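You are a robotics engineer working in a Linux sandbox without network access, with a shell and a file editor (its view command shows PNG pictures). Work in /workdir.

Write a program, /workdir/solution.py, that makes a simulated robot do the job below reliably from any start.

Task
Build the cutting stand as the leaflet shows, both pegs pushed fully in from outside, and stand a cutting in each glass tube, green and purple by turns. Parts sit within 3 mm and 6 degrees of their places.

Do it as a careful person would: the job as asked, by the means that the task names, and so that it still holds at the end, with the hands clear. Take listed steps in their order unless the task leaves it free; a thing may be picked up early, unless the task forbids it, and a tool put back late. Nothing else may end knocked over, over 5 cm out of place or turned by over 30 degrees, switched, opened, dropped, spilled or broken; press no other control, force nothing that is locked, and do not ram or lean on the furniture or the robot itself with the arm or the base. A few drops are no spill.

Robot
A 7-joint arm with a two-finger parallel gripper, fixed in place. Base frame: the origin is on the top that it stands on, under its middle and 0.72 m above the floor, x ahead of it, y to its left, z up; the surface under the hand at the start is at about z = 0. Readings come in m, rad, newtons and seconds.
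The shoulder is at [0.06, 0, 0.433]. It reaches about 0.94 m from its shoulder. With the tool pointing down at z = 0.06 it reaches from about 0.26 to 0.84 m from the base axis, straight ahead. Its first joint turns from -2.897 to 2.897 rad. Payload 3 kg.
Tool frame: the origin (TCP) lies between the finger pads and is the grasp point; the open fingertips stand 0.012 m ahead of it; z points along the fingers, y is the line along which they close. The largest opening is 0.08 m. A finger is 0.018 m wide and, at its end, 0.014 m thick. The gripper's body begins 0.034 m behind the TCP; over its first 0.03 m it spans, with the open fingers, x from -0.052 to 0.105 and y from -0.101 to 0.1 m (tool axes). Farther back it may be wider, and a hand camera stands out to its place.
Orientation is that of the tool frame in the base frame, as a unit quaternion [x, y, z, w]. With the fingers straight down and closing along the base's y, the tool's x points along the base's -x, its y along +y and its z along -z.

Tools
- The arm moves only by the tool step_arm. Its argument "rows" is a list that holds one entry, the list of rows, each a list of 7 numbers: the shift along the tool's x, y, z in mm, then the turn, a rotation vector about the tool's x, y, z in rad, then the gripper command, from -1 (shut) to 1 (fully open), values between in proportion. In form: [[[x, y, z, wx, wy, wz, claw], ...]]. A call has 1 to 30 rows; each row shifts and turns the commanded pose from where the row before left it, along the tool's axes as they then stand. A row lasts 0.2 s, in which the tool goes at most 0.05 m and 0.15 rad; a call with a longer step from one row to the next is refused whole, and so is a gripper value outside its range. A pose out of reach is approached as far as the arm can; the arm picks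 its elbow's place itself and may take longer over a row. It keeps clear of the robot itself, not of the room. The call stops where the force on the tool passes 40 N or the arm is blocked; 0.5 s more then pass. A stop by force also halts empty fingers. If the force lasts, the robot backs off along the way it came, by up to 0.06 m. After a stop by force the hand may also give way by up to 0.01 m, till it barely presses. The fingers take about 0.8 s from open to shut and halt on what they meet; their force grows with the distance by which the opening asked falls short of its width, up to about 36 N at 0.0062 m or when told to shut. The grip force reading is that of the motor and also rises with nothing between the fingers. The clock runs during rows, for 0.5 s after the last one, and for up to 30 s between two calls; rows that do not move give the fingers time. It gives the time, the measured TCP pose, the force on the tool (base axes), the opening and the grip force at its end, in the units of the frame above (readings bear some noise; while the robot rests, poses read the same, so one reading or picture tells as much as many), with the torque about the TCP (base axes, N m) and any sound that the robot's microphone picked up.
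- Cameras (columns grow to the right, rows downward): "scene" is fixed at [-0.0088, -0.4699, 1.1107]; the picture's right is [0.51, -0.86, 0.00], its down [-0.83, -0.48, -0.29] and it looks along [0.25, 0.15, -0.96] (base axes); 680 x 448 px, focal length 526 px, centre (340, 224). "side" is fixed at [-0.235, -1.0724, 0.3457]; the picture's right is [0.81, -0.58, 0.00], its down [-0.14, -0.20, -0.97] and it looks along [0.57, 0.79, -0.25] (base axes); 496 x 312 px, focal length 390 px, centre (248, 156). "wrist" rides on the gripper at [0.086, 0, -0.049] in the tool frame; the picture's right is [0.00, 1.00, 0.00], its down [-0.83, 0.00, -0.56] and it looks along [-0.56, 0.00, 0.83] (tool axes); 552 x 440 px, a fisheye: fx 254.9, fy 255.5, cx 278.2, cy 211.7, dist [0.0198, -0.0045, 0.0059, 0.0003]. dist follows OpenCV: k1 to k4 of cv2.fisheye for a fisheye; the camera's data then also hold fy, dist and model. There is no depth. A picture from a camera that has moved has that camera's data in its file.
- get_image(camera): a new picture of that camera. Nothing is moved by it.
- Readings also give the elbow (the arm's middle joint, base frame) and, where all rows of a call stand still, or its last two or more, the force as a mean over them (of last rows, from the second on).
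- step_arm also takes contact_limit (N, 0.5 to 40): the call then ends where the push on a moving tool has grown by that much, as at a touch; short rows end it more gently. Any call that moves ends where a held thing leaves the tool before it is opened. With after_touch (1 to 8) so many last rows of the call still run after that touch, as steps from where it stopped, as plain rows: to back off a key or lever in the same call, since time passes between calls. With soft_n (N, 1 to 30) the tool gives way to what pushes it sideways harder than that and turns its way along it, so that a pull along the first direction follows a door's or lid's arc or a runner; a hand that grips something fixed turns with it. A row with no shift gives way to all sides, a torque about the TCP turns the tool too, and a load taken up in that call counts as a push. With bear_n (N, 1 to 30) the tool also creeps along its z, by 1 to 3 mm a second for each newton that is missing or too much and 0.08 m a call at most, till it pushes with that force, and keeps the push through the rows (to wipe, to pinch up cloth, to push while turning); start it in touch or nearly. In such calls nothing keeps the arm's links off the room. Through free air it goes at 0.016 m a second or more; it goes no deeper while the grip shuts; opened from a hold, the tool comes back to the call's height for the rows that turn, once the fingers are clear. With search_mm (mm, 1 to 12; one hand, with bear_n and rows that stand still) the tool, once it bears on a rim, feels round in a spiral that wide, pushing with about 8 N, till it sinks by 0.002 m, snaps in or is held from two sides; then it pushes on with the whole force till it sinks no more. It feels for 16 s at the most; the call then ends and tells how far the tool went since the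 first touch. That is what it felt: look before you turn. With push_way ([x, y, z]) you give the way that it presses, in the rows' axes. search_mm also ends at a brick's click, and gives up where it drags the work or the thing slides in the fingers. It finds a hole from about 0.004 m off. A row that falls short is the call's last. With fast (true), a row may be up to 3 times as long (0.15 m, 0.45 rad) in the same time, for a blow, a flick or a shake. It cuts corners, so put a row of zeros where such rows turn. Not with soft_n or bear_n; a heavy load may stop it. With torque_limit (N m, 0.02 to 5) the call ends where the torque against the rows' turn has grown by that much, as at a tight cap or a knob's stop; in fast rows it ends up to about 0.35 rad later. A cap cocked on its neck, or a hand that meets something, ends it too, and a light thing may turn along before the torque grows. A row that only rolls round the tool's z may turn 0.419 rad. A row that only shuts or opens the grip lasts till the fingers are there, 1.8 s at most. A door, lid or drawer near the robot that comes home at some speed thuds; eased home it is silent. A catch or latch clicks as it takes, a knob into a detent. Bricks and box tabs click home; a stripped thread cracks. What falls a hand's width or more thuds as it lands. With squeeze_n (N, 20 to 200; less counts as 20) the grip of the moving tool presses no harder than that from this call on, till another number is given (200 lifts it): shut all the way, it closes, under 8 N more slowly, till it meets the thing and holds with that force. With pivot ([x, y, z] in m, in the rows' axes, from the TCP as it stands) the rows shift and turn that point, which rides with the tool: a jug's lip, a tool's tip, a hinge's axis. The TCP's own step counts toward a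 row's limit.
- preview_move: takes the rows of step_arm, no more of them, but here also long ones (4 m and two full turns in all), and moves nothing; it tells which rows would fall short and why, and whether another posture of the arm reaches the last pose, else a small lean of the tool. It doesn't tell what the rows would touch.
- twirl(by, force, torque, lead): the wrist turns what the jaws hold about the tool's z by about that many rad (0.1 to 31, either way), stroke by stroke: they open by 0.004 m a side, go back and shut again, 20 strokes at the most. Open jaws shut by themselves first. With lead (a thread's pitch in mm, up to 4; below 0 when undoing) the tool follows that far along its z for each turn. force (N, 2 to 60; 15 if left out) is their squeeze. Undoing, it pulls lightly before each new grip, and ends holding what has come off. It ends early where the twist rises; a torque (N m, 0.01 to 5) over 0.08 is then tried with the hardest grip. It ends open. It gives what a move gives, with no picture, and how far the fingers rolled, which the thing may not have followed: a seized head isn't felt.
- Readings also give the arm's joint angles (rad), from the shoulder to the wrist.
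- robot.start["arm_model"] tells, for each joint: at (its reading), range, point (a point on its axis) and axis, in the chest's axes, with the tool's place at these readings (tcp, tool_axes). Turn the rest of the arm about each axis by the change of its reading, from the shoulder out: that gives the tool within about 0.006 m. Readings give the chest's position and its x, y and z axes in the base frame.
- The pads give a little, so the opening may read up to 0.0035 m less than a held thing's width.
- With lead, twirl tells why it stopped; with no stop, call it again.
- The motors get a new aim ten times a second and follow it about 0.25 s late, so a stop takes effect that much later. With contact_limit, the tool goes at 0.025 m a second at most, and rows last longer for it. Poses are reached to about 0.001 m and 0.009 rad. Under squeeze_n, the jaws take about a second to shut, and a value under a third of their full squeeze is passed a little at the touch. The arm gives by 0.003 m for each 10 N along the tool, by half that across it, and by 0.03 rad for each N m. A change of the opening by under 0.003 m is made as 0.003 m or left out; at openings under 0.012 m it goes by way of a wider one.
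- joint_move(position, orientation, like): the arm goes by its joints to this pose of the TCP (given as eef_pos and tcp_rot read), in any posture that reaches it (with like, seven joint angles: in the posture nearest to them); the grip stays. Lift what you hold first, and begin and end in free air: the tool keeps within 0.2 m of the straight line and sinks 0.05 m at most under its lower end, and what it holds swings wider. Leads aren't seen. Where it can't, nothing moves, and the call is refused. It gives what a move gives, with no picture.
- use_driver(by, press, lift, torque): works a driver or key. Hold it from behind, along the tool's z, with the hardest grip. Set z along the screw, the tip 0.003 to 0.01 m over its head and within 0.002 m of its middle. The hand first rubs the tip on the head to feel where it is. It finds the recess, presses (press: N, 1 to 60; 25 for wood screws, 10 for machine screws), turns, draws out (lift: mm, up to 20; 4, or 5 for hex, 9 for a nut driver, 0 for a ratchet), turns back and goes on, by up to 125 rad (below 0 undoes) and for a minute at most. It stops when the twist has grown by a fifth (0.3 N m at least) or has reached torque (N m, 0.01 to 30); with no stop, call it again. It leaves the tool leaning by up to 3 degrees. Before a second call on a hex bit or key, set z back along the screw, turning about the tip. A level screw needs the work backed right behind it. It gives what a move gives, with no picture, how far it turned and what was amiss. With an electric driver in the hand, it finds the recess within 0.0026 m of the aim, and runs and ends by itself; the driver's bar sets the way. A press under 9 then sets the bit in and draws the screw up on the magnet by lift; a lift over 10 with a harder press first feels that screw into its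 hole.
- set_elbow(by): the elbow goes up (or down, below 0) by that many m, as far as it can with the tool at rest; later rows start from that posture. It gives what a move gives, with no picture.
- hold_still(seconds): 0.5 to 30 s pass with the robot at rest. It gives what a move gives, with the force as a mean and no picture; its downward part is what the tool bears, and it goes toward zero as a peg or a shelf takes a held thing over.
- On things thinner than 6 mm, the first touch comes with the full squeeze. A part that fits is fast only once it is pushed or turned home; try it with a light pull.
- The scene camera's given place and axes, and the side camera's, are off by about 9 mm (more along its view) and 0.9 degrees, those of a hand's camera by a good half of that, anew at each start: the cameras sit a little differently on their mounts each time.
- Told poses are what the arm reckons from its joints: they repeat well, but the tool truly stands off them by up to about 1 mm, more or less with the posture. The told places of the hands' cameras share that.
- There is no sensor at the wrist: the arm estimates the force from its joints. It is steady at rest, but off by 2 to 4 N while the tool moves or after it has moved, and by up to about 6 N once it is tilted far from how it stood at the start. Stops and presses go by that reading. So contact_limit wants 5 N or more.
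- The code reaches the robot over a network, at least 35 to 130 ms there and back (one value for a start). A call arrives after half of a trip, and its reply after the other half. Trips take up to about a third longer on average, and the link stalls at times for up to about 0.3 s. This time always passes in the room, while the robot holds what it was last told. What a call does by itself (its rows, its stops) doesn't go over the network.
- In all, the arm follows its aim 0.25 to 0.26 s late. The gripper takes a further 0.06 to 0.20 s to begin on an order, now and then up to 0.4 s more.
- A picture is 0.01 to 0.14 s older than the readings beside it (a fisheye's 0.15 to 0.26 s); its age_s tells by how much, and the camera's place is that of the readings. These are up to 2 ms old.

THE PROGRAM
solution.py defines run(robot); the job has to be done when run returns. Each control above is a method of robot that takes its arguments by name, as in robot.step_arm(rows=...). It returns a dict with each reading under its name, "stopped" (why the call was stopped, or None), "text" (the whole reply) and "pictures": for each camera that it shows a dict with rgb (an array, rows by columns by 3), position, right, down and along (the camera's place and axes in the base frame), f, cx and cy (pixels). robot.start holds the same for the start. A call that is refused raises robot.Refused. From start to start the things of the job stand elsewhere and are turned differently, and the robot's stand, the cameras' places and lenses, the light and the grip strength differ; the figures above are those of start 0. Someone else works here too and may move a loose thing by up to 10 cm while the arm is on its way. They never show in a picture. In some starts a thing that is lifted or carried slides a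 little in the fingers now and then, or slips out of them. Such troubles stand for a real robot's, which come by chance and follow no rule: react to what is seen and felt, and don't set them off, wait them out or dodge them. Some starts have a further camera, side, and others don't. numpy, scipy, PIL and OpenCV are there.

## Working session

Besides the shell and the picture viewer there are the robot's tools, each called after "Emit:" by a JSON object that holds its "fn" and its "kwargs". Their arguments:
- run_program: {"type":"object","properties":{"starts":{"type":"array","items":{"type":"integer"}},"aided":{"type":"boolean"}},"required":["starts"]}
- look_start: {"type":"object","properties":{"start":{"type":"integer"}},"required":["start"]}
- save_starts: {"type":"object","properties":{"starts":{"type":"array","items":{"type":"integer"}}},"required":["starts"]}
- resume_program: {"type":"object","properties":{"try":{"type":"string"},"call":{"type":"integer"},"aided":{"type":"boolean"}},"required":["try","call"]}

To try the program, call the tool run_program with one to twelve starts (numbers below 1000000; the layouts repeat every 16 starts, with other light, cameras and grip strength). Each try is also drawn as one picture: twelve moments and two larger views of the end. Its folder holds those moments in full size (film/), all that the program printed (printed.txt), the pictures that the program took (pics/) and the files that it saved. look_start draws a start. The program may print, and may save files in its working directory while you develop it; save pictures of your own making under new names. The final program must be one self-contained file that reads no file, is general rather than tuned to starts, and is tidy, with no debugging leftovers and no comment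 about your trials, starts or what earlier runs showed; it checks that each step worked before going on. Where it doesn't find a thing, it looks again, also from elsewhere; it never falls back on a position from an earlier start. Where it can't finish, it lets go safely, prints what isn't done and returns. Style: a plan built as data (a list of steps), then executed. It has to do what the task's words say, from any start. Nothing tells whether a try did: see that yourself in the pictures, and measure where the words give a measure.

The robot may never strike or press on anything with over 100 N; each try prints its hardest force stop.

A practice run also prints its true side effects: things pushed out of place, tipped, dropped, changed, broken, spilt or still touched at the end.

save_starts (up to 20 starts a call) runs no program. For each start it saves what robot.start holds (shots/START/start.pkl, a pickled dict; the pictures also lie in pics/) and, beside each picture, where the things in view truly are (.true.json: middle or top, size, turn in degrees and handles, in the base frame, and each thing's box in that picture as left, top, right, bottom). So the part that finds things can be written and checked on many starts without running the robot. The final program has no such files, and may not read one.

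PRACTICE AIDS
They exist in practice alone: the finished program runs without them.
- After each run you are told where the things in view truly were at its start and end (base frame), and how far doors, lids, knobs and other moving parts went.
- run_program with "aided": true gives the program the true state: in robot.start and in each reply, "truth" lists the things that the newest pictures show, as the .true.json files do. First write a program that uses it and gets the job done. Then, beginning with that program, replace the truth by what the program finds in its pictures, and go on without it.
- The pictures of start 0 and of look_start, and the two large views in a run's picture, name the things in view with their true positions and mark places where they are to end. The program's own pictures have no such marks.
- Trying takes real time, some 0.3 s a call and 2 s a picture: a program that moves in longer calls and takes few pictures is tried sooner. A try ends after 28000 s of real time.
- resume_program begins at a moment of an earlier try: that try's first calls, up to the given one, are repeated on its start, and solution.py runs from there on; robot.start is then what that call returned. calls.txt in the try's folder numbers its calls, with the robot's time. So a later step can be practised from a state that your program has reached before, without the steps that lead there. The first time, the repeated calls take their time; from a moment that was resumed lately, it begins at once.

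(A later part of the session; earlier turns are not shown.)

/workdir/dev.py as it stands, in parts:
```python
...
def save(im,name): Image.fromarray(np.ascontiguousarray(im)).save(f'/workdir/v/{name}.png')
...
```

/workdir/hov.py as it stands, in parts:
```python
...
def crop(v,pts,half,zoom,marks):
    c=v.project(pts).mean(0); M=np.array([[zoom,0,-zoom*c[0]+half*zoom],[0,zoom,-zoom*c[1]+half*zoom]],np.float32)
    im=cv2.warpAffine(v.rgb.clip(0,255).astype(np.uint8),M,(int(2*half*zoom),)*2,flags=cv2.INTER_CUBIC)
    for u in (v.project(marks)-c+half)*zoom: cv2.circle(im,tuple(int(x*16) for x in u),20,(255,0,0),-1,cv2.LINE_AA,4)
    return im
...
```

Emit:
{"fn": "run_program", "kwargs": {"starts": [40012,40013,40014,40015,40016,40017,40018,40019,40020,40021,40022,40023]}}

```text
start 40012: the program ran to its end; ended at 1273 s after 714 calls; force stops 0; side effects: none; picture: runs/085_start40012/film.png
truly, at the start (base frame, m): cutting stand base middle [0.328, 0.378, 0.011], turned 76.0 degrees; stand end middle [0.218, 0.131, 0.067], turned 85.0 degrees; cross peg middle [0.414, 0.115, 0.015], turned -65.0 degrees; stand end middle [0.297, 0.125, 0.067], turned 85.0 degrees; cross peg middle [0.369, 0.118, 0.015], turned -65.0 degrees; lower rail middle [0.295, 0.035, 0.02], turned 175.0 degrees; top rail middle [0.288, -0.052, 0.02], turned 175.0 degrees; glass tube middle [0.335, 0.59, 0.066], turned 90.0 degrees; mint cutting middle [0.131, 0.463, 0.009], turned 136.0 degrees; glass tube middle [0.335, 0.64, 0.066], turned 90.0 degrees; inch plant cutting middle [0.143, 0.683, 0.027], turned 169.0 degrees; glass tube middle [0.335, 0.69, 0.066], turned 90.0 degrees; mint cutting middle [0.132, 0.669, 0.013], turned 129.0 degrees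; glass tube middle [0.335, 0.74, 0.066], turned 90.0 degrees; inch plant cutting middle [0.178, 0.84, 0.013], turned -50.0 degrees; glass tube middle [0.335, 0.79, 0.066], turned 90.0 degrees
truly, at the end (base frame, m): cutting stand base middle [0.353, 0.368, 0.011], turned 76.0 degrees; stand end middle [0.325, 0.253, 0.063], turned 76.0 degrees; cross peg middle [0.381, 0.485, 0.106], turned 76.0 degrees; stand end middle [0.38, 0.483, 0.063], turned -104.0 degrees; cross peg middle [0.324, 0.251, 0.106], turned -53.0 degrees; lower rail middle [0.352, 0.368, 0.051], turned -104.0 degrees; top rail middle [0.353, 0.368, 0.093], turned -104.0 degrees; glass tube middle [0.362, 0.407, 0.075], turned -177.0 degrees; mint cutting middle [0.355, 0.371, 0.102], turned 130.0 degrees; glass tube middle [0.352, 0.369, 0.075], turned 16.0 degrees; inch plant cutting middle [0.339, 0.33, 0.102], turned 83.0 degrees; glass tube middle [0.372, 0.447, 0.075], turned 61.0 degrees; mint cutting middle [0.331, 0.285, 0.102], turned -169.0 degrees; glass tube middle [0.343, 0.33, 0.075], turned 53.0 degrees; inch plant cutting middle [0.357, 0.404, 0.102], turned 121.0 degrees; glass tube middle [0.334, 0.29, 0.075], turned -70.0 degrees
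peg fully in its end: the peg doesn't go in
green cutting in tube 5: the part in the hand was lost on the way
green cutting in tube 5: the green cutting slipped out of the fingers
The stand is built, with a cutting in each tube.

start 40013: the program ran to its end; ended at 1258 s after 698 calls; force stops 0; side effects: none; picture: runs/085_start40013/film.png
truly, at the start (base frame, m): cutting stand base middle [0.341, 0.35, 0.011], turned 90.0 degrees; stand end middle [0.194, 0.112, 0.067], turned 93.0 degrees; cross peg middle [0.391, 0.121, 0.015], turned -58.0 degrees; stand end middle [0.274, 0.116, 0.067], turned 93.0 degrees; cross peg middle [0.346, 0.118, 0.015], turned -58.0 degrees; lower rail middle [0.283, 0.026, 0.02], turned -177.0 degrees; top rail middle [0.287, -0.061, 0.02], turned -177.0 degrees; glass tube middle [0.335, 0.59, 0.066], turned 90.0 degrees; mint cutting middle [0.242, 0.573, 0.013], turned -23.0 degrees; glass tube middle [0.335, 0.64, 0.066], turned 90.0 degrees; inch plant cutting middle [0.127, 0.76, 0.012], turned -166.0 degrees; glass tube middle [0.335, 0.69, 0.066], turned 90.0 degrees; mint cutting middle [0.131, 0.606, 0.014], turned -19.0 degrees; glass tube middle [0.335, 0.74, 0.066], turned 90.0 degrees; inch plant cutting middle [0.23, 0.819, 0.013], turned 39.0 degrees; glass tube middle [0.335, 0.79, 0.066], turned 90.0 degrees
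truly, at the end (base frame, m): cutting stand base middle [0.341, 0.345, 0.011], turned 90.0 degrees; stand end middle [0.341, 0.227, 0.063], turned 90.0 degrees; cross peg middle [0.341, 0.225, 0.106], turned -66.0 degrees; stand end middle [0.342, 0.463, 0.063], turned 90.0 degrees; cross peg middle [0.342, 0.465, 0.106], turned 91.0 degrees; lower rail middle [0.341, 0.345, 0.051], turned -90.0 degrees; top rail middle [0.342, 0.345, 0.093], turned -90.0 degrees; glass tube middle [0.342, 0.384, 0.075], turned -148.0 degrees; mint cutting middle [0.345, 0.43, 0.102], turned -96.0 degrees; glass tube middle [0.341, 0.344, 0.075], turned -31.0 degrees; inch plant cutting middle [0.346, 0.385, 0.102], turned 170.0 degrees; glass tube middle [0.341, 0.425, 0.075], turned 18.0 degrees; mint cutting middle [0.347, 0.264, 0.102], turned -80.0 degrees; glass tube middle [0.341, 0.304, 0.075], turned 75.0 degrees; inch plant cutting middle [0.336, 0.307, 0.102], turned 43.0 degrees; glass tube middle [0.341, 0.265, 0.075], turned -56.0 degrees
purple cutting in tube 4: the purple cutting is hard to get at
The stand is built, with a cutting in each tube.

start 40014: the program ran to its end; ended at 1328 s after 726 calls; force stops 0; side effects: none; picture: runs/085_start40014/film.png
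truly, at the start (base frame, m): cutting stand base middle [0.337, 0.39, 0.011], turned 65.0 degrees; stand end middle [0.227, 0.131, 0.067], turned 85.0 degrees; cross peg middle [0.423, 0.112, 0.015], turned -66.0 degrees; stand end middle [0.306, 0.124, 0.067], turned 85.0 degrees; cross peg middle [0.378, 0.116, 0.015], turned -66.0 degrees; lower rail middle [0.303, 0.034, 0.02], turned 175.0 degrees; top rail middle [0.295, -0.053, 0.02], turned 175.0 degrees; glass tube middle [0.335, 0.59, 0.066], turned 90.0 degrees; mint cutting middle [0.213, 0.55, 0.013], turned 81.0 degrees; glass tube middle [0.335, 0.64, 0.066], turned 90.0 degrees; inch plant cutting middle [0.218, 0.739, 0.086], turned 90.0 degrees; glass tube middle [0.335, 0.69, 0.066], turned 90.0 degrees; mint cutting middle [0.218, 0.64, 0.086], turned 90.0 degrees; glass tube middle [0.335, 0.74, 0.066], turned 90.0 degrees; inch plant cutting middle [0.05, 0.758, 0.008], turned -125.0 degrees; glass tube middle [0.335, 0.79, 0.066], turned 90.0 degrees
truly, at the end (base frame, m): cutting stand base middle [0.333, 0.383, 0.011], turned 65.0 degrees; stand end middle [0.284, 0.276, 0.063], turned 66.0 degrees; cross peg middle [0.283, 0.274, 0.106], turned -114.0 degrees; stand end middle [0.382, 0.49, 0.063], turned 66.0 degrees; cross peg middle [0.383, 0.492, 0.106], turned 66.0 degrees; lower rail middle [0.333, 0.383, 0.051], turned -115.0 degrees; top rail middle [0.333, 0.383, 0.093], turned -115.0 degrees; glass tube middle [0.35, 0.42, 0.075], turned 124.0 degrees; mint cutting middle [0.336, 0.384, 0.102], turned -139.0 degrees; glass tube middle [0.366, 0.455, 0.075], turned 22.0 degrees; inch plant cutting middle [0.317, 0.348, 0.102], turned 112.0 degrees; glass tube middle [0.333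, 0.383, 0.075], turned -9.0 degrees; mint cutting middle [0.364, 0.458, 0.102], turned 121.0 degrees; glass tube middle [0.316, 0.346, 0.075], turned -61.0 degrees; inch plant cutting middle [0.346, 0.422, 0.102], turned 114.0 degrees; glass tube middle [0.3, 0.31, 0.075], turned -85.0 degrees
green cutting in tube 3: the green cutting doesn't show on the stand
The stand is built, with a cutting in each tube.

start 40015: the program ran to its end; ended at 1430 s after 822 calls; force stops 0; side effects: none; picture: runs/085_start40015/film.png
truly, at the start (base frame, m): cutting stand base middle [0.213, -0.324, 0.011], turned -74.0 degrees; stand end middle [0.353, -0.068, 0.067], turned -91.0 degrees; cross peg middle [0.156, -0.064, 0.015], turned 119.0 degrees; stand end middle [0.273, -0.067, 0.067], turned -91.0 degrees; cross peg middle [0.201, -0.065, 0.015], turned 119.0 degrees; lower rail middle [0.269, 0.023, 0.02], turned -1.0 degrees; top rail middle [0.269, 0.11, 0.02], turned -1.0 degrees; glass tube middle [0.215, -0.54, 0.066], turned -90.0 degrees; mint cutting middle [0.37, -0.472, 0.013], turned 176.0 degrees; glass tube middle [0.215, -0.59, 0.066], turned -90.0 degrees; inch plant cutting middle [0.332, -0.689, 0.086], turned -90.0 degrees; glass tube middle [0.215, -0.64, 0.066], turned -90.0 degrees; mint cutting middle [0.462, -0.597, 0.014], turned 11.0 degrees; glass tube middle [0.215, -0.69, 0.066], turned -90.0 degrees; inch plant cutting middle [0.394, -0.772, 0.012], turned -85.0 degrees; glass tube middle [0.215, -0.74, 0.066], turned -90.0 degrees
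truly, at the end (base frame, m): cutting stand base middle [0.24, -0.267, 0.011], turned -111.0 degrees; stand end middle [0.198, -0.378, 0.063], turned 69.0 degrees; cross peg middle [0.198, -0.379, 0.106], turned -111.0 degrees; stand end middle [0.281, -0.157, 0.063], turned -111.0 degrees; cross peg middle [0.282, -0.154, 0.106], turned -116.0 degrees; lower rail middle [0.24, -0.267, 0.051], turned -111.0 degrees; top rail middle [0.24, -0.267, 0.093], turned -111.0 degrees; glass tube middle [0.269, -0.192, 0.075], turned -67.0 degrees; mint cutting middle [0.265, -0.194, 0.102], turned -101.0 degrees; glass tube middle [0.225, -0.304, 0.075], turned 175.0 degrees; inch plant cutting middle [0.222, -0.304, 0.102], turned -123.0 degrees; glass tube middle [0.239, -0.267, 0.075], turned -81.0 degrees; mint cutting middle [0.208, -0.341, 0.102], turned -129.0 degrees; glass tube middle [0.253, -0.229, 0.075], turned -36.0 degrees; inch plant cutting middle [0.25, -0.231, 0.102], turned -154.0 degrees; glass tube middle [0.212, -0.341, 0.075], turned 54.0 degrees
peg fully in its end: the peg doesn't go in
The stand is built, with a cutting in each tube.

start 40016: the program ran to its end; ended at 1239 s after 711 calls; force stops 0; side effects: none; picture: runs/085_start40016/film.png
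truly, at the start (base frame, m): cutting stand base middle [0.212, -0.216, 0.011], turned -61.0 degrees; stand end middle [0.382, 0.046, 0.067], turned -90.0 degrees; cross peg middle [0.185, 0.048, 0.015], turned 119.0 degrees; stand end middle [0.302, 0.046, 0.067], turned -90.0 degrees; cross peg middle [0.23, 0.048, 0.015], turned 119.0 degrees; lower rail middle [0.298, 0.136, 0.02], turned 0.0 degrees; top rail middle [0.298, 0.223, 0.02], turned 0.0 degrees; glass tube middle [0.215, -0.44, 0.066], turned -90.0 degrees; mint cutting middle [0.332, -0.44, 0.086], turned -90.0 degrees; glass tube middle [0.215, -0.49, 0.066], turned -90.0 degrees; inch plant cutting middle [0.436, -0.568, 0.013], turned -71.0 degrees; glass tube middle [0.215, -0.54, 0.066], turned -90.0 degrees; mint cutting middle [0.332, -0.49, 0.086], turned -90.0 degrees; glass tube middle [0.215, -0.59, 0.066], turned -90.0 degrees; inch plant cutting middle [0.24, -0.696, 0.008], turned 79.0 degrees; glass tube middle [0.215, -0.64, 0.066], turned -90.0 degrees
truly, at the end (base frame, m): cutting stand base middle [0.288, -0.16, 0.011], turned -91.0 degrees; stand end middle [0.285, -0.278, 0.063], turned -91.0 degrees; cross peg middle [0.285, -0.281, 0.106], turned -91.0 degrees; stand end middle [0.291, -0.042, 0.063], turned -91.0 degrees; cross peg middle [0.291, -0.04, 0.106], turned -88.0 degrees; lower rail middle [0.288, -0.161, 0.051], turned -91.0 degrees; top rail middle [0.288, -0.16, 0.093], turned -91.0 degrees; glass tube middle [0.286, -0.2, 0.075], turned 57.0 degrees; mint cutting middle [0.289, -0.239, 0.102], turned 79.0 degrees; glass tube middle [0.289, -0.12, 0.075], turned 144.0 degrees; inch plant cutting middle [0.291, -0.121, 0.102], turned 48.0 degrees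; glass tube middle [0.286, -0.239, 0.075], turned 146.0 degrees; mint cutting middle [0.292, -0.084, 0.102], turned 37.0 degrees; glass tube middle [0.287, -0.16, 0.075], turned 157.0 degrees; inch plant cutting middle [0.288, -0.205, 0.102], turned -103.0 degrees; glass tube middle [0.29, -0.081, 0.075], turned 137.0 degrees
The stand is built, with a cutting in each tube.

start 40017: the program ran to its end; ended at 1162 s after 670 calls; force stops 0; side effects: none; picture: runs/085_start40017/film.png
truly, at the start (base frame, m): cutting stand base middle [0.556, 0.071, 0.011], turned 50.0 degrees; stand end middle [0.293, -0.028, 0.067], turned 32.0 degrees; cross peg middle [0.396, -0.196, 0.015], turned -119.0 degrees; stand end middle [0.335, -0.096, 0.067], turned 32.0 degrees; cross peg middle [0.372, -0.158, 0.015], turned -119.0 degrees; lower rail middle [0.261, -0.148, 0.02], turned 122.0 degrees; top rail middle [0.187, -0.194, 0.02], turned 122.0 degrees; glass tube middle [0.689, 0.216, 0.066], turned 45.0 degrees; mint cutting middle [0.545, 0.285, 0.009], turned 15.0 degrees; glass tube middle [0.725, 0.251, 0.066], turned 45.0 degrees; inch plant cutting middle [0.652, 0.485, 0.011], turned -51.0 degrees; glass tube middle [0.76, 0.287, 0.066], turned 45.0 degrees; mint cutting middle [0.642, 0.334, 0.086], turned 45.0 degrees; glass tube middle [0.795, 0.322, 0.066], turned 45.0 degrees; inch plant cutting middle [0.697, 0.424, 0.056], turned -171.0 degrees; glass tube middle [0.831, 0.357, 0.066], turned 45.0 degrees
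truly, at the end (base frame, m): cutting stand base middle [0.492, 0.029, 0.011], turned 51.0 degrees; stand end middle [0.417, -0.062, 0.063], turned 51.0 degrees; cross peg middle [0.415, -0.065, 0.106], turned -128.0 degrees; stand end middle [0.566, 0.12, 0.063], turned -129.0 degrees; cross peg middle [0.568, 0.122, 0.106], turned 50.0 degrees; lower rail middle [0.491, 0.029, 0.051], turned -129.0 degrees; top rail middle [0.491, 0.029, 0.093], turned -129.0 degrees; glass tube middle [0.516, 0.059, 0.075], turned -7.0 degrees; mint cutting middle [0.438, -0.028, 0.102], turned 57.0 degrees; glass tube middle [0.542, 0.09, 0.075], turned 156.0 degrees; inch plant cutting middle [0.466, -0.005, 0.102], turned 8.0 degrees; glass tube middle [0.491, 0.03, 0.075], turned -68.0 degrees; mint cutting middle [0.539, 0.093, 0.102], turned 117.0 degrees; glass tube middle [0.465, -0.002, 0.075], turned 51.0 degrees; inch plant cutting middle [0.517, 0.055, 0.102], turned -142.0 degrees; glass tube middle [0.44, -0.034, 0.075], turned 108.0 degrees
green cutting in tube 5: the green cutting met the tube's rim
The stand is built, with a cutting in each tube.

start 40018: the program ran to its end; ended at 1348 s after 781 calls; force stops 0; side effects: none; picture: runs/085_start40018/film.png
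truly, at the start (base frame, m): cutting stand base middle [0.241, -0.281, 0.011], turned -89.0 degrees; stand end middle [0.365, -0.058, 0.067], turned -88.0 degrees; cross peg middle [0.168, -0.065, 0.015], turned 122.0 degrees; stand end middle [0.285, -0.061, 0.067], turned -88.0 degrees; cross peg middle [0.213, -0.063, 0.015], turned 122.0 degrees; lower rail middle [0.277, 0.028, 0.02], turned 2.0 degrees; top rail middle [0.273, 0.115, 0.02], turned 2.0 degrees; glass tube middle [0.22, -0.56, 0.066], turned -93.0 degrees; mint cutting middle [0.308, -0.546, 0.013], turned 121.0 degrees; glass tube middle [0.217, -0.61, 0.066], turned -93.0 degrees; inch plant cutting middle [0.28, -0.743, 0.012], turned -5.0 degrees; glass tube middle [0.214, -0.66, 0.066], turned -93.0 degrees; mint cutting middle [0.334, -0.617, 0.086], turned -93.0 degrees; glass tube middle [0.211, -0.71, 0.066], turned -93.0 degrees; inch plant cutting middle [0.383, -0.792, 0.013], turned 152.0 degrees; glass tube middle [0.208, -0.76, 0.066], turned -93.0 degrees
truly, at the end (base frame, m): cutting stand base middle [0.259, -0.283, 0.011], turned -100.0 degrees; stand end middle [0.238, -0.399, 0.063], turned 79.0 degrees; cross peg middle [0.238, -0.401, 0.106], turned 89.0 degrees; stand end middle [0.281, -0.167, 0.063], turned -100.0 degrees; cross peg middle [0.281, -0.164, 0.106], turned 80.0 degrees; lower rail middle [0.26, -0.283, 0.051], turned -100.0 degrees; top rail middle [0.259, -0.283, 0.093], turned -100.0 degrees; glass tube middle [0.273, -0.205, 0.075], turned -152.0 degrees; mint cutting middle [0.272, -0.21, 0.102], turned -116.0 degrees; glass tube middle [0.245, -0.361, 0.075], turned 51.0 degrees; inch plant cutting middle [0.263, -0.242, 0.102], turned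 -138.0 degrees; glass tube middle [0.252, -0.321, 0.075], turned -39.0 degrees; mint cutting middle [0.247, -0.363, 0.102], turned 84.0 degrees; glass tube middle [0.266, -0.243, 0.075], turned 152.0 degrees; inch plant cutting middle [0.255, -0.318, 0.102], turned 36.0 degrees; glass tube middle [0.259, -0.282, 0.075], turned 6.0 degrees
purple cutting in tube 2: the purple cutting isn't where it was
The stand is built, with a cutting in each tube.

start 40019: the program ran to its end; ended at 1174 s after 654 calls; force stops 0; side effects: none; picture: runs/085_start40019/film.png
truly, at the start (base frame, m): cutting stand base middle [0.35, 0.313, 0.011], turned 85.0 degrees; stand end middle [0.223, 0.087, 0.067], turned 91.0 degrees; cross peg middle [0.42, 0.088, 0.015], turned -60.0 degrees; stand end middle [0.303, 0.088, 0.067], turned 91.0 degrees; cross peg middle [0.375, 0.088, 0.015], turned -60.0 degrees; lower rail middle [0.309, -0.002, 0.02], turned -179.0 degrees; top rail middle [0.31, -0.089, 0.02], turned -179.0 degrees; glass tube middle [0.335, 0.54, 0.066], turned 90.0 degrees; mint cutting middle [0.212, 0.497, 0.011], turned 85.0 degrees; glass tube middle [0.335, 0.59, 0.066], turned 90.0 degrees; inch plant cutting middle [0.218, 0.692, 0.086], turned 94.0 degrees; glass tube middle [0.335, 0.64, 0.066], turned 90.0 degrees; mint cutting middle [0.194, 0.625, 0.05], turned -165.0 degrees; glass tube middle [0.335, 0.69, 0.066], turned 90.0 degrees; inch plant cutting middle [0.14, 0.829, 0.008], turned -63.0 degrees; glass tube middle [0.335, 0.74, 0.066], turned 90.0 degrees
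truly, at the end (base frame, m): cutting stand base middle [0.349, 0.311, 0.011], turned 85.0 degrees; stand end middle [0.339, 0.193, 0.063], turned 85.0 degrees; cross peg middle [0.339, 0.191, 0.106], turned -95.0 degrees; stand end middle [0.36, 0.428, 0.063], turned 85.0 degrees; cross peg middle [0.36, 0.431, 0.106], turned 90.0 degrees; lower rail middle [0.35, 0.311, 0.051], turned -95.0 degrees; top rail middle [0.35, 0.311, 0.093], turned -95.0 degrees; glass tube middle [0.354, 0.351, 0.075], turned -35.0 degrees; mint cutting middle [0.356, 0.31, 0.102], turned -160.0 degrees; glass tube middle [0.357, 0.391, 0.075], turned -170.0 degrees; inch plant cutting middle [0.349, 0.352, 0.102], turned 134.0 degrees; glass tube middle [0.346, 0.271, 0.075], turned -20.0 degrees; mint cutting middle [0.353, 0.391, 0.102], turned -96.0 degrees; glass tube middle [0.349, 0.311, 0.075], turned -169.0 degrees; inch plant cutting middle [0.348, 0.269, 0.102], turned 41.0 degrees; glass tube middle [0.343, 0.231, 0.075], turned -36.0 degrees
The stand is built, with a cutting in each tube.

start 40020: the program ran to its end; ended at 1011 s after 579 calls; force stops 0; side effects: none; picture: runs/085_start40020/film.png
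truly, at the start (base frame, m): cutting stand base middle [0.334, 0.34, 0.011], turned 100.0 degrees; stand end middle [0.185, 0.098, 0.067], turned 92.0 degrees; cross peg middle [0.382, 0.103, 0.015], turned -59.0 degrees; stand end middle [0.265, 0.101, 0.067], turned 92.0 degrees; cross peg middle [0.337, 0.102, 0.015], turned -59.0 degrees; lower rail middle [0.272, 0.011, 0.02], turned -178.0 degrees; top rail middle [0.275, -0.076, 0.02], turned -178.0 degrees; glass tube middle [0.335, 0.59, 0.066], turned 90.0 degrees; mint cutting middle [0.226, 0.624, 0.071], turned -142.0 degrees; glass tube middle [0.335, 0.64, 0.066], turned 90.0 degrees; inch plant cutting middle [0.136, 0.747, 0.012], turned -63.0 degrees; glass tube middle [0.335, 0.69, 0.066], turned 90.0 degrees; mint cutting middle [0.221, 0.642, 0.086], turned 93.0 degrees; glass tube middle [0.335, 0.74, 0.066], turned 90.0 degrees; inch plant cutting middle [0.218, 0.789, 0.086], turned 90.0 degrees; glass tube middle [0.335, 0.79, 0.066], turned 90.0 degrees
truly, at the end (base frame, m): cutting stand base middle [0.333, 0.339, 0.011], turned 100.0 degrees; stand end middle [0.352, 0.222, 0.063], turned 99.0 degrees; cross peg middle [0.353, 0.22, 0.106], turned -78.0 degrees; stand end middle [0.314, 0.455, 0.063], turned 99.0 degrees; cross peg middle [0.313, 0.457, 0.106], turned -103.0 degrees; lower rail middle [0.333, 0.338, 0.051], turned -81.0 degrees; top rail middle [0.333, 0.338, 0.093], turned -81.0 degrees; glass tube middle [0.326, 0.377, 0.075], turned -50.0 degrees; mint cutting middle [0.344, 0.257, 0.102], turned 72.0 degrees; glass tube middle [0.333, 0.337, 0.075], turned -5.0 degrees; inch plant cutting middle [0.331, 0.378, 0.102], turned -136.0 degrees; glass tube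 middle [0.32, 0.417, 0.075], turned -66.0 degrees; mint cutting middle [0.315, 0.414, 0.102], turned 148.0 degrees; glass tube middle [0.34, 0.299, 0.075], turned 114.0 degrees; inch plant cutting middle [0.336, 0.298, 0.102], turned 88.0 degrees; glass tube middle [0.347, 0.259, 0.075], turned 101.0 degrees
The stand is built, with a cutting in each tube.

start 40021: the program ran to its end; ended at 1116 s after 641 calls; force stops 0; side effects: none; picture: runs/085_start40021/film.png
truly, at the start (base frame, m): cutting stand base middle [0.41, -0.316, 0.011], turned -1.0 degrees; stand end middle [0.187, -0.194, 0.067], turned 1.0 degrees; cross peg middle [0.189, -0.391, 0.015], turned -150.0 degrees; stand end middle [0.188, -0.274, 0.067], turned 1.0 degrees; cross peg middle [0.188, -0.346, 0.015], turned -150.0 degrees; lower rail middle [0.098, -0.28, 0.02], turned 91.0 degrees; top rail middle [0.011, -0.282, 0.02], turned 91.0 degrees; glass tube middle [0.64, -0.335, 0.066], turned 0.0 degrees; mint cutting middle [0.59, -0.231, 0.014], turned 22.0 degrees; glass tube middle [0.69, -0.335, 0.066], turned 0.0 degrees; inch plant cutting middle [0.79, -0.218, 0.086], turned 0.0 degrees; glass tube middle [0.74, -0.335, 0.066], turned 0.0 degrees; mint cutting middle [0.639, -0.135, 0.014], turned -106.0 degrees; glass tube middle [0.79, -0.335, 0.066], turned 0.0 degrees; inch plant cutting middle [0.839, -0.218, 0.086], turned 0.0 degrees; glass tube middle [0.84, -0.335, 0.066], turned 0.0 degrees
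truly, at the end (base frame, m): cutting stand base middle [0.408, -0.316, 0.011], turned -1.0 degrees; stand end middle [0.291, -0.314, 0.063], turned -1.0 degrees; cross peg middle [0.288, -0.314, 0.106], turned 0.0 degrees; stand end middle [0.526, -0.319, 0.063], turned 179.0 degrees; cross peg middle [0.529, -0.319, 0.106], turned 0.0 degrees; lower rail middle [0.409, -0.316, 0.051], turned -1.0 degrees; top rail middle [0.408, -0.317, 0.093], turned 179.0 degrees; glass tube middle [0.488, -0.318, 0.075], turned -169.0 degrees; mint cutting middle [0.49, -0.314, 0.102], turned 43.0 degrees; glass tube middle [0.448, -0.317, 0.075], turned -151.0 degrees; inch plant cutting middle [0.451, -0.314, 0.102], turned 151.0 degrees; glass tube middle [0.408, -0.316, 0.075], turned -73.0 degrees; mint cutting middle [0.333, -0.315, 0.102], turned -102.0 degrees; glass tube middle [0.368, -0.316, 0.075], turned -25.0 degrees; inch plant cutting middle [0.371, -0.313, 0.102], turned 11.0 degrees; glass tube middle [0.328, -0.314, 0.075], turned 71.0 degrees
lower rail on the ends: the lower rail slipped out of the fingers
The stand is built, with a cutting in each tube.

start 40022: the program ran to its end; ended at 1386 s after 788 calls; force stops 0; side effects: none; picture: runs/085_start40022/film.png
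truly, at the start (base frame, m): cutting stand base middle [0.314, 0.353, 0.011], turned 82.0 degrees; stand end middle [0.196, 0.102, 0.067], turned 94.0 degrees; cross peg middle [0.392, 0.113, 0.015], turned -57.0 degrees; stand end middle [0.275, 0.107, 0.067], turned 94.0 degrees; cross peg middle [0.347, 0.11, 0.015], turned -57.0 degrees; lower rail middle [0.286, 0.017, 0.02], turned -176.0 degrees; top rail middle [0.291, -0.07, 0.02], turned -176.0 degrees; glass tube middle [0.338, 0.603, 0.066], turned 91.0 degrees; mint cutting middle [0.192, 0.564, 0.013], turned 66.0 degrees; glass tube middle [0.337, 0.653, 0.066], turned 91.0 degrees; inch plant cutting middle [0.269, 0.783, 0.012], turned -165.0 degrees; glass tube middle [0.336, 0.703, 0.066], turned 91.0 degrees; mint cutting middle [0.071, 0.669, 0.013], turned -105.0 degrees; glass tube middle [0.335, 0.753, 0.066], turned 91.0 degrees; inch plant cutting middle [0.131, 0.83, 0.008], turned -52.0 degrees; glass tube middle [0.334, 0.803, 0.066], turned 91.0 degrees
truly, at the end (base frame, m): cutting stand base middle [0.311, 0.325, 0.011], turned 81.0 degrees; stand end middle [0.294, 0.208, 0.063], turned 81.0 degrees; cross peg middle [0.294, 0.206, 0.106], turned -99.0 degrees; stand end middle [0.329, 0.441, 0.063], turned 81.0 degrees; cross peg middle [0.329, 0.443, 0.106], turned 154.0 degrees; lower rail middle [0.311, 0.325, 0.051], turned -99.0 degrees; top rail middle [0.312, 0.325, 0.093], turned -99.0 degrees; glass tube middle [0.317, 0.363, 0.075], turned -9.0 degrees; mint cutting middle [0.296, 0.246, 0.102], turned -173.0 degrees; glass tube middle [0.323, 0.403, 0.075], turned 67.0 degrees; inch plant cutting middle [0.305, 0.289, 0.102], turned 130.0 degrees; glass tube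 middle [0.312, 0.324, 0.075], turned -173.0 degrees; mint cutting middle [0.309, 0.325, 0.102], turned 150.0 degrees; glass tube middle [0.306, 0.286, 0.075], turned 126.0 degrees; inch plant cutting middle [0.318, 0.366, 0.102], turned 114.0 degrees; glass tube middle [0.299, 0.245, 0.075], turned 111.0 degrees
The stand is built, with a cutting in each tube.

start 40023: the program ran to its end; ended at 1408 s after 757 calls; force stops 0; side effects: none; picture: runs/085_start40023/film.png
truly, at the start (base frame, m): cutting stand base middle [0.346, 0.053, 0.011], turned -139.0 degrees; stand end middle [0.613, 0.14, 0.067], turned -137.0 degrees; cross peg middle [0.48, 0.286, 0.015], turned 72.0 degrees; stand end middle [0.559, 0.199, 0.067], turned -137.0 degrees; cross peg middle [0.511, 0.252, 0.015], turned 72.0 degrees; lower rail middle [0.621, 0.264, 0.02], turned -47.0 degrees; top rail middle [0.685, 0.323, 0.02], turned -47.0 degrees; glass tube middle [0.194, -0.12, 0.066], turned -135.0 degrees; mint cutting middle [0.36, -0.255, 0.013], turned -139.0 degrees; glass tube middle [0.158, -0.156, 0.066], turned -135.0 degrees; inch plant cutting middle [0.171, -0.309, 0.086], turned -135.0 degrees; glass tube middle [0.123, -0.191, 0.066], turned -135.0 degrees; mint cutting middle [0.305, -0.313, 0.013], turned 174.0 degrees; glass tube middle [0.088, -0.226, 0.066], turned -135.0 degrees; inch plant cutting middle [0.1, -0.327, 0.013], turned 129.0 degrees; glass tube middle [0.053, -0.262, 0.066], turned -135.0 degrees
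truly, at the end (base frame, m): cutting stand base middle [0.371, 0.062, 0.011], turned -116.0 degrees; stand end middle [0.422, 0.168, 0.063], turned -116.0 degrees; cross peg middle [0.318, -0.047, 0.106], turned -116.0 degrees; stand end middle [0.32, -0.045, 0.063], turned 64.0 degrees; cross peg middle [0.423, 0.17, 0.106], turned 62.0 degrees; lower rail middle [0.37, 0.062, 0.051], turned -116.0 degrees; top rail middle [0.371, 0.062, 0.093], turned -116.0 degrees; glass tube middle [0.371, 0.061, 0.075], turned 136.0 degrees; mint cutting middle [0.336, -0.007, 0.102], turned -119.0 degrees; glass tube middle [0.336, -0.011, 0.075], turned 180.0 degrees; inch plant cutting middle [0.386, 0.101, 0.102], turned -39.0 degrees; glass tube middle [0.353, 0.026, 0.075], turned -160.0 degrees; mint cutting middle [0.37, 0.065, 0.102], turned 114.0 degrees; glass tube middle [0.406, 0.134, 0.075], turned 111.0 degrees; inch plant cutting middle [0.355, 0.028, 0.102], turned 134.0 degrees; glass tube middle [0.388, 0.098, 0.075], turned 4.0 degrees
tube 5 in the stand: the tube doesn't sit right
tube 5 in the stand: the tube isn't where it was
purple cutting in tube 4: the hand is caught
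green cutting in tube 5: the green cutting met the tube's rim
The stand is built, with a cutting in each tube.
```

```bash
cd /workdir && cmp solution.py final_085.py && cmp solution.py runs/085_start40012/solution.py && echo same && ls runs/085_start40012 && ls runs/085_start40012/pics | tail -6 && ls runs/085_start40012/film && cat runs/085_start40012/printed.txt
```

```text
same
calls.txt
film
film.png
pics
printed.txt
solution.py
765_wrist.json
765_wrist.png
768_wrist.json
768_wrist.png
771_wrist.json
771_wrist.png
00_0s.png
01_49s.png
02_101s.png
03_145s.png
04_208s.png
05_288s.png
06_444s.png
07_610s.png
08_757s.png
09_896s.png
10_1109s.png
11_1273s.png
peg fully in its end: the peg doesn't go in
green cutting in tube 5: the part in the hand was lost on the way
green cutting in tube 5: the green cutting slipped out of the fingers
The stand is built, with a cutting in each tube.
```

View /workdir/runs/085_start40012/film.png

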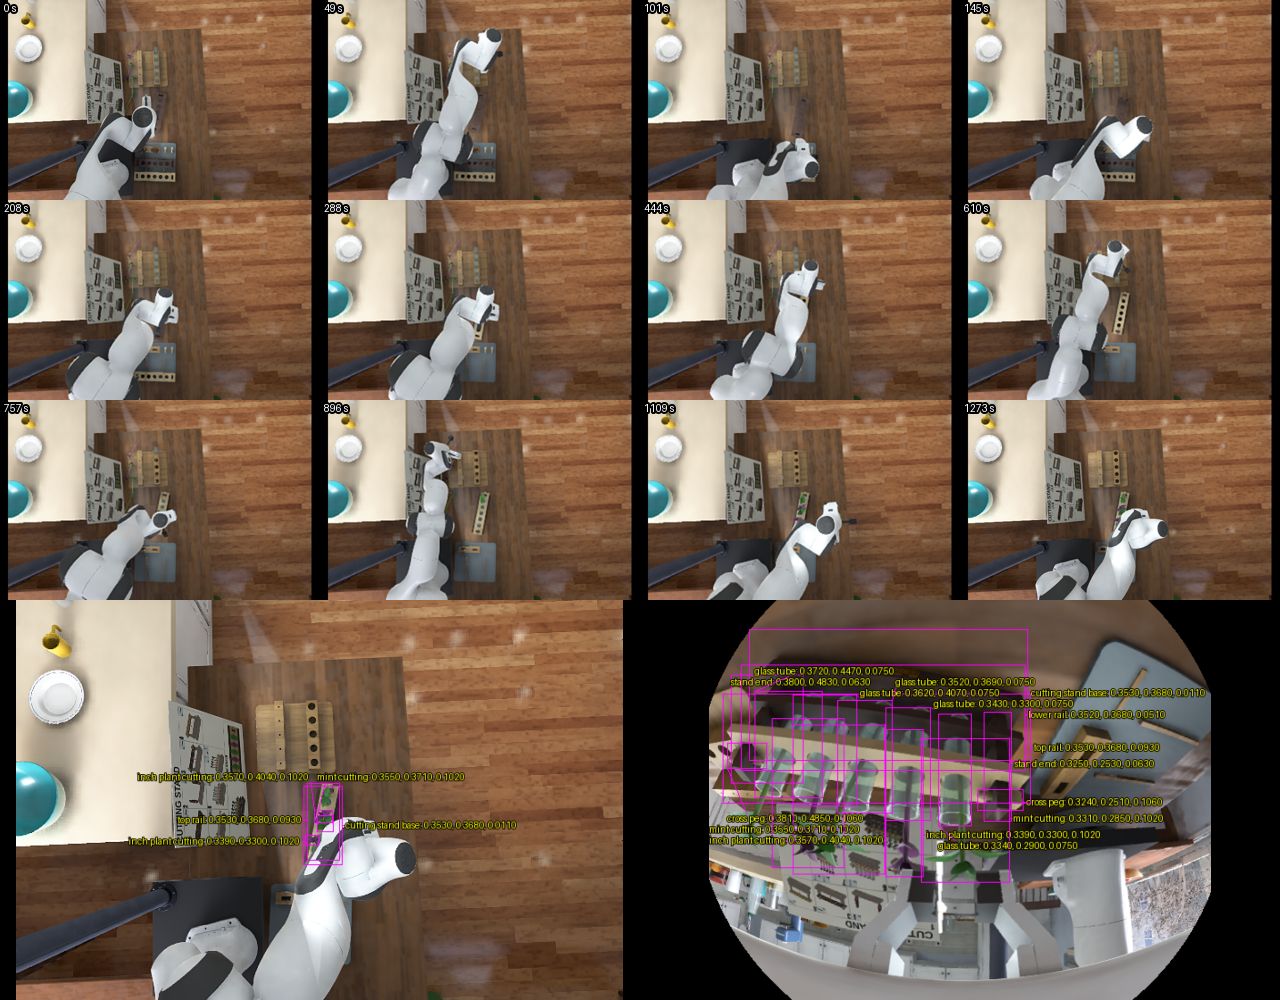

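```bash
cd /workdir && cat > t123.py <<'E'
import glob,sys
from PIL import Image,ImageDraw,ImageOps
runs=sorted(glob.glob('runs/085_*'))
for half in range(2):
    S=Image.new('RGB',(3*640,2*560))
    for k,r in enumerate(runs[6*half:6*half+6]):
        ps=sorted(glob.glob(r+'/pics/*_wrist.png'),key=lambda p:int(p.split('/')[-1].split('_')[0]))
        im=Image.open(ps[-5]).convert('RGB').rotate(180).crop((94,70,454,385)).resize((640,560),Image.BICUBIC)
        im=im.point(lambda v:255*(v/255)**.75)
        ImageDraw.Draw(im).text((5,5),r[-5:],fill=(255,255,0))
        S.paste(im,(k%3*640,k//3*560))
    S.save(f'v/end085_{half}.png')
E
python t123.py
```

```text
(no output)
```

View /workdir/v/end085_0.png

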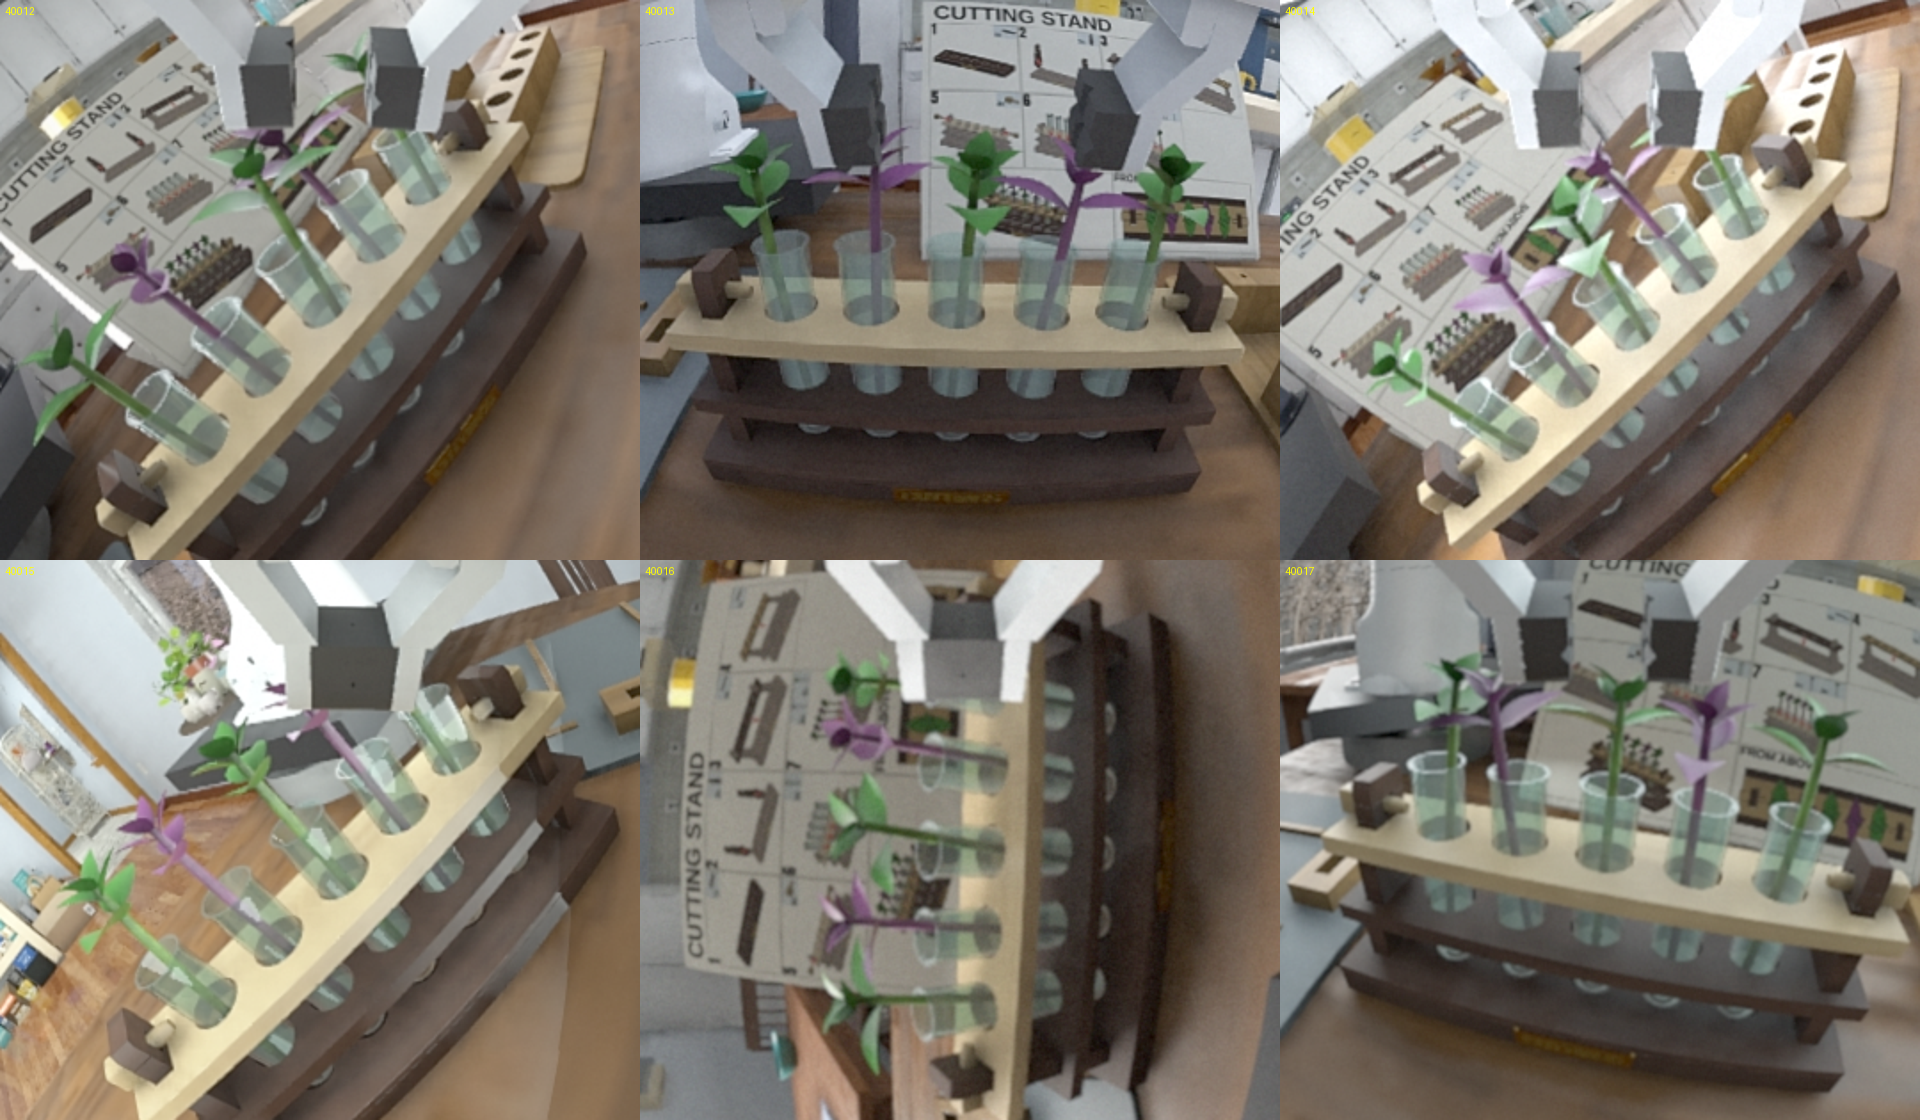

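View /workdir/v/end085_1.png

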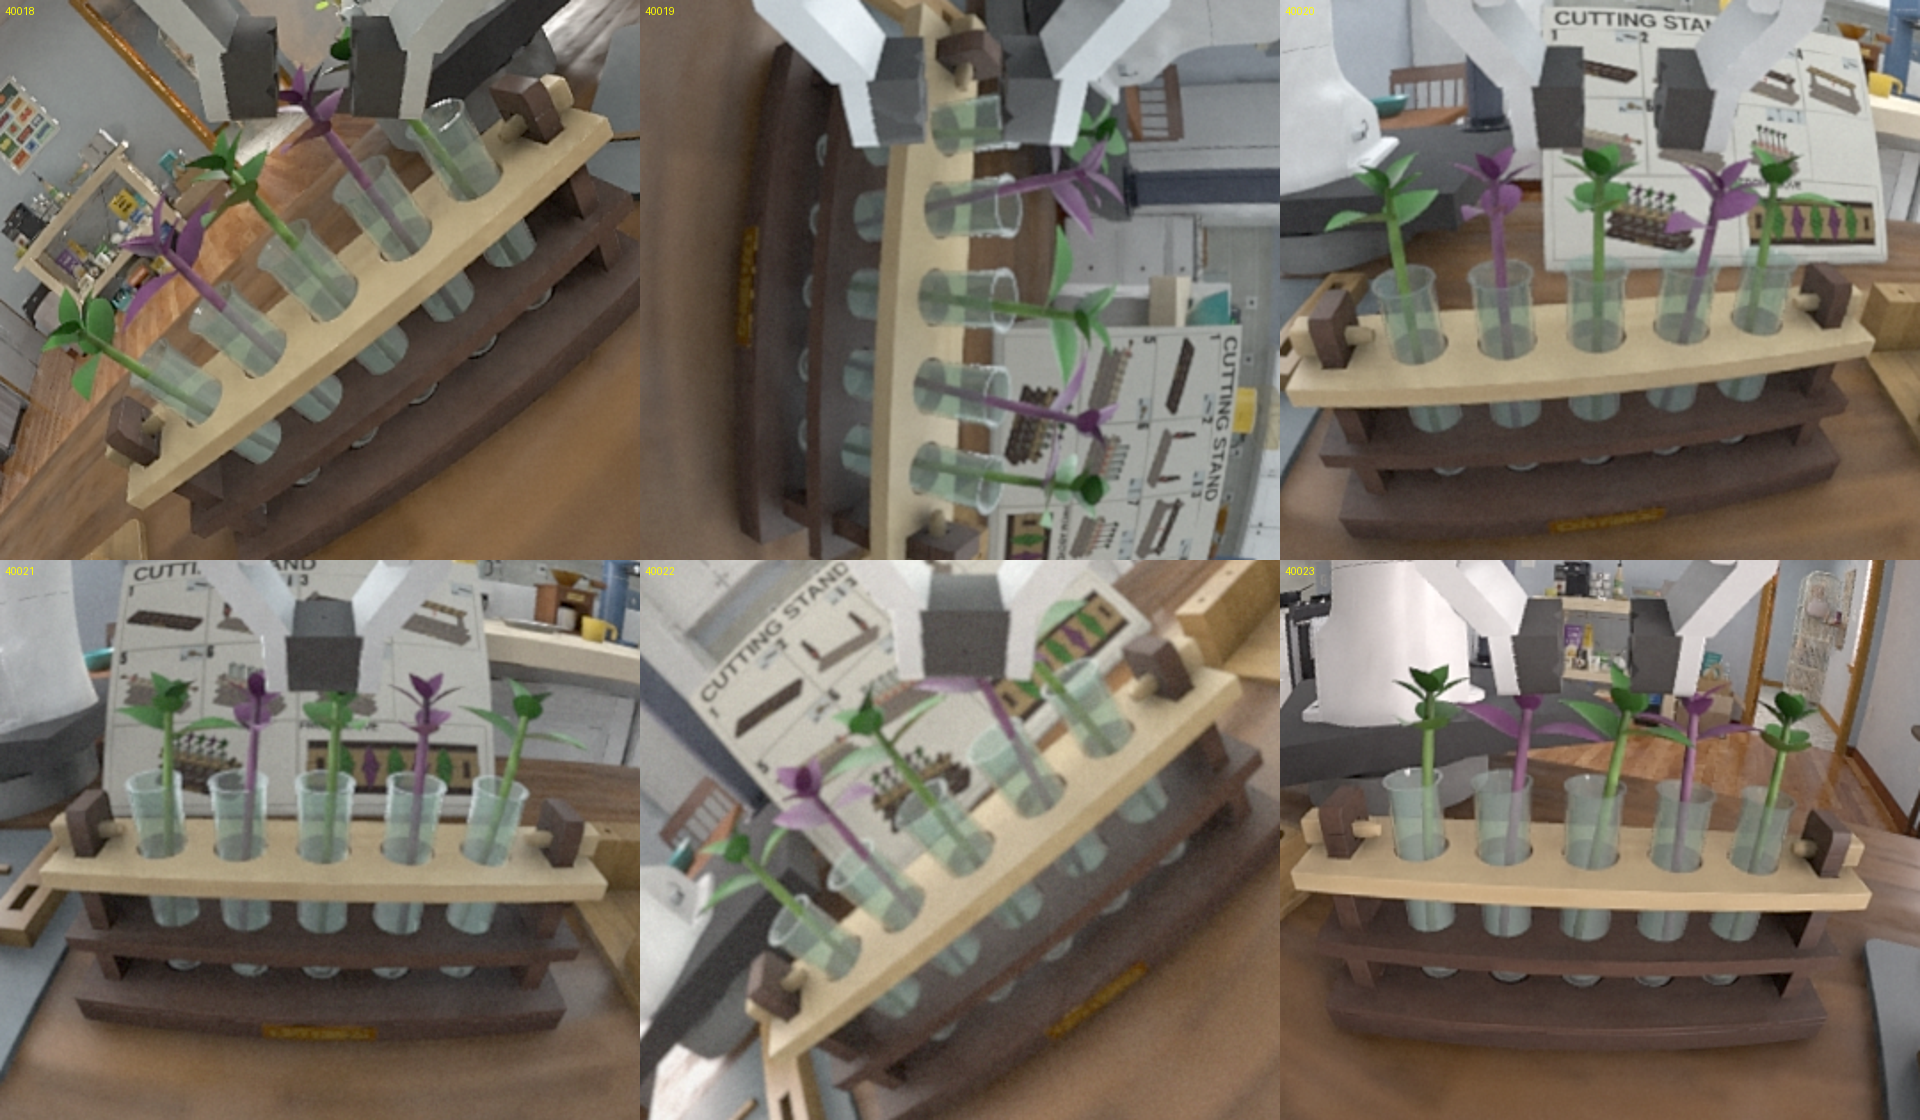

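```bash
cd /workdir && head -5 runs/085_start40014/calls.txt; grep -i -n -E "thud|left the tool|sound" runs/085_*/calls.txt | cut -c1-220 | head -20; ls runs/085_start40014/pics/*wrist.png | wc -l; cat > t124.py <<'E'
import glob,sys
from PIL import Image,ImageDraw
def pics(r): return sorted(glob.glob(f'runs/085_start{r}/pics/*_wrist.png'),key=lambda p:int(p.split('/')[-1].split('_')[0]))
def sheet(ps,name,cols,w):
    h=w*440//552; S=Image.new('RGB',(cols*w,-(-len(ps)//cols)*h))
    for k,p in enumerate(ps):
        im=Image.open(p).convert('RGB').rotate(180).crop((69,55,483,385)).resize((w,h),Image.BICUBIC).point(lambda v:255*(v/255)**.75)
        ImageDraw.Draw(im).text((3,3),p.split('/')[-1][:4],fill=(255,0,0)); S.paste(im,(k%cols*w,k//cols*h))
    S.save(f'v/{name}.png')
if __name__=='__main__':
    sheet(pics(40019)[-2:],'a',2,552)
    sheet(pics(40014)[-86:-30],'b',8,230)
E
python t124.py
```

```text
1 1.2 s step_arm
2 3.1 s joint_move
3 3.9 s step_arm
4 4.0 s get_image
5 4.1 s get_image
167
```

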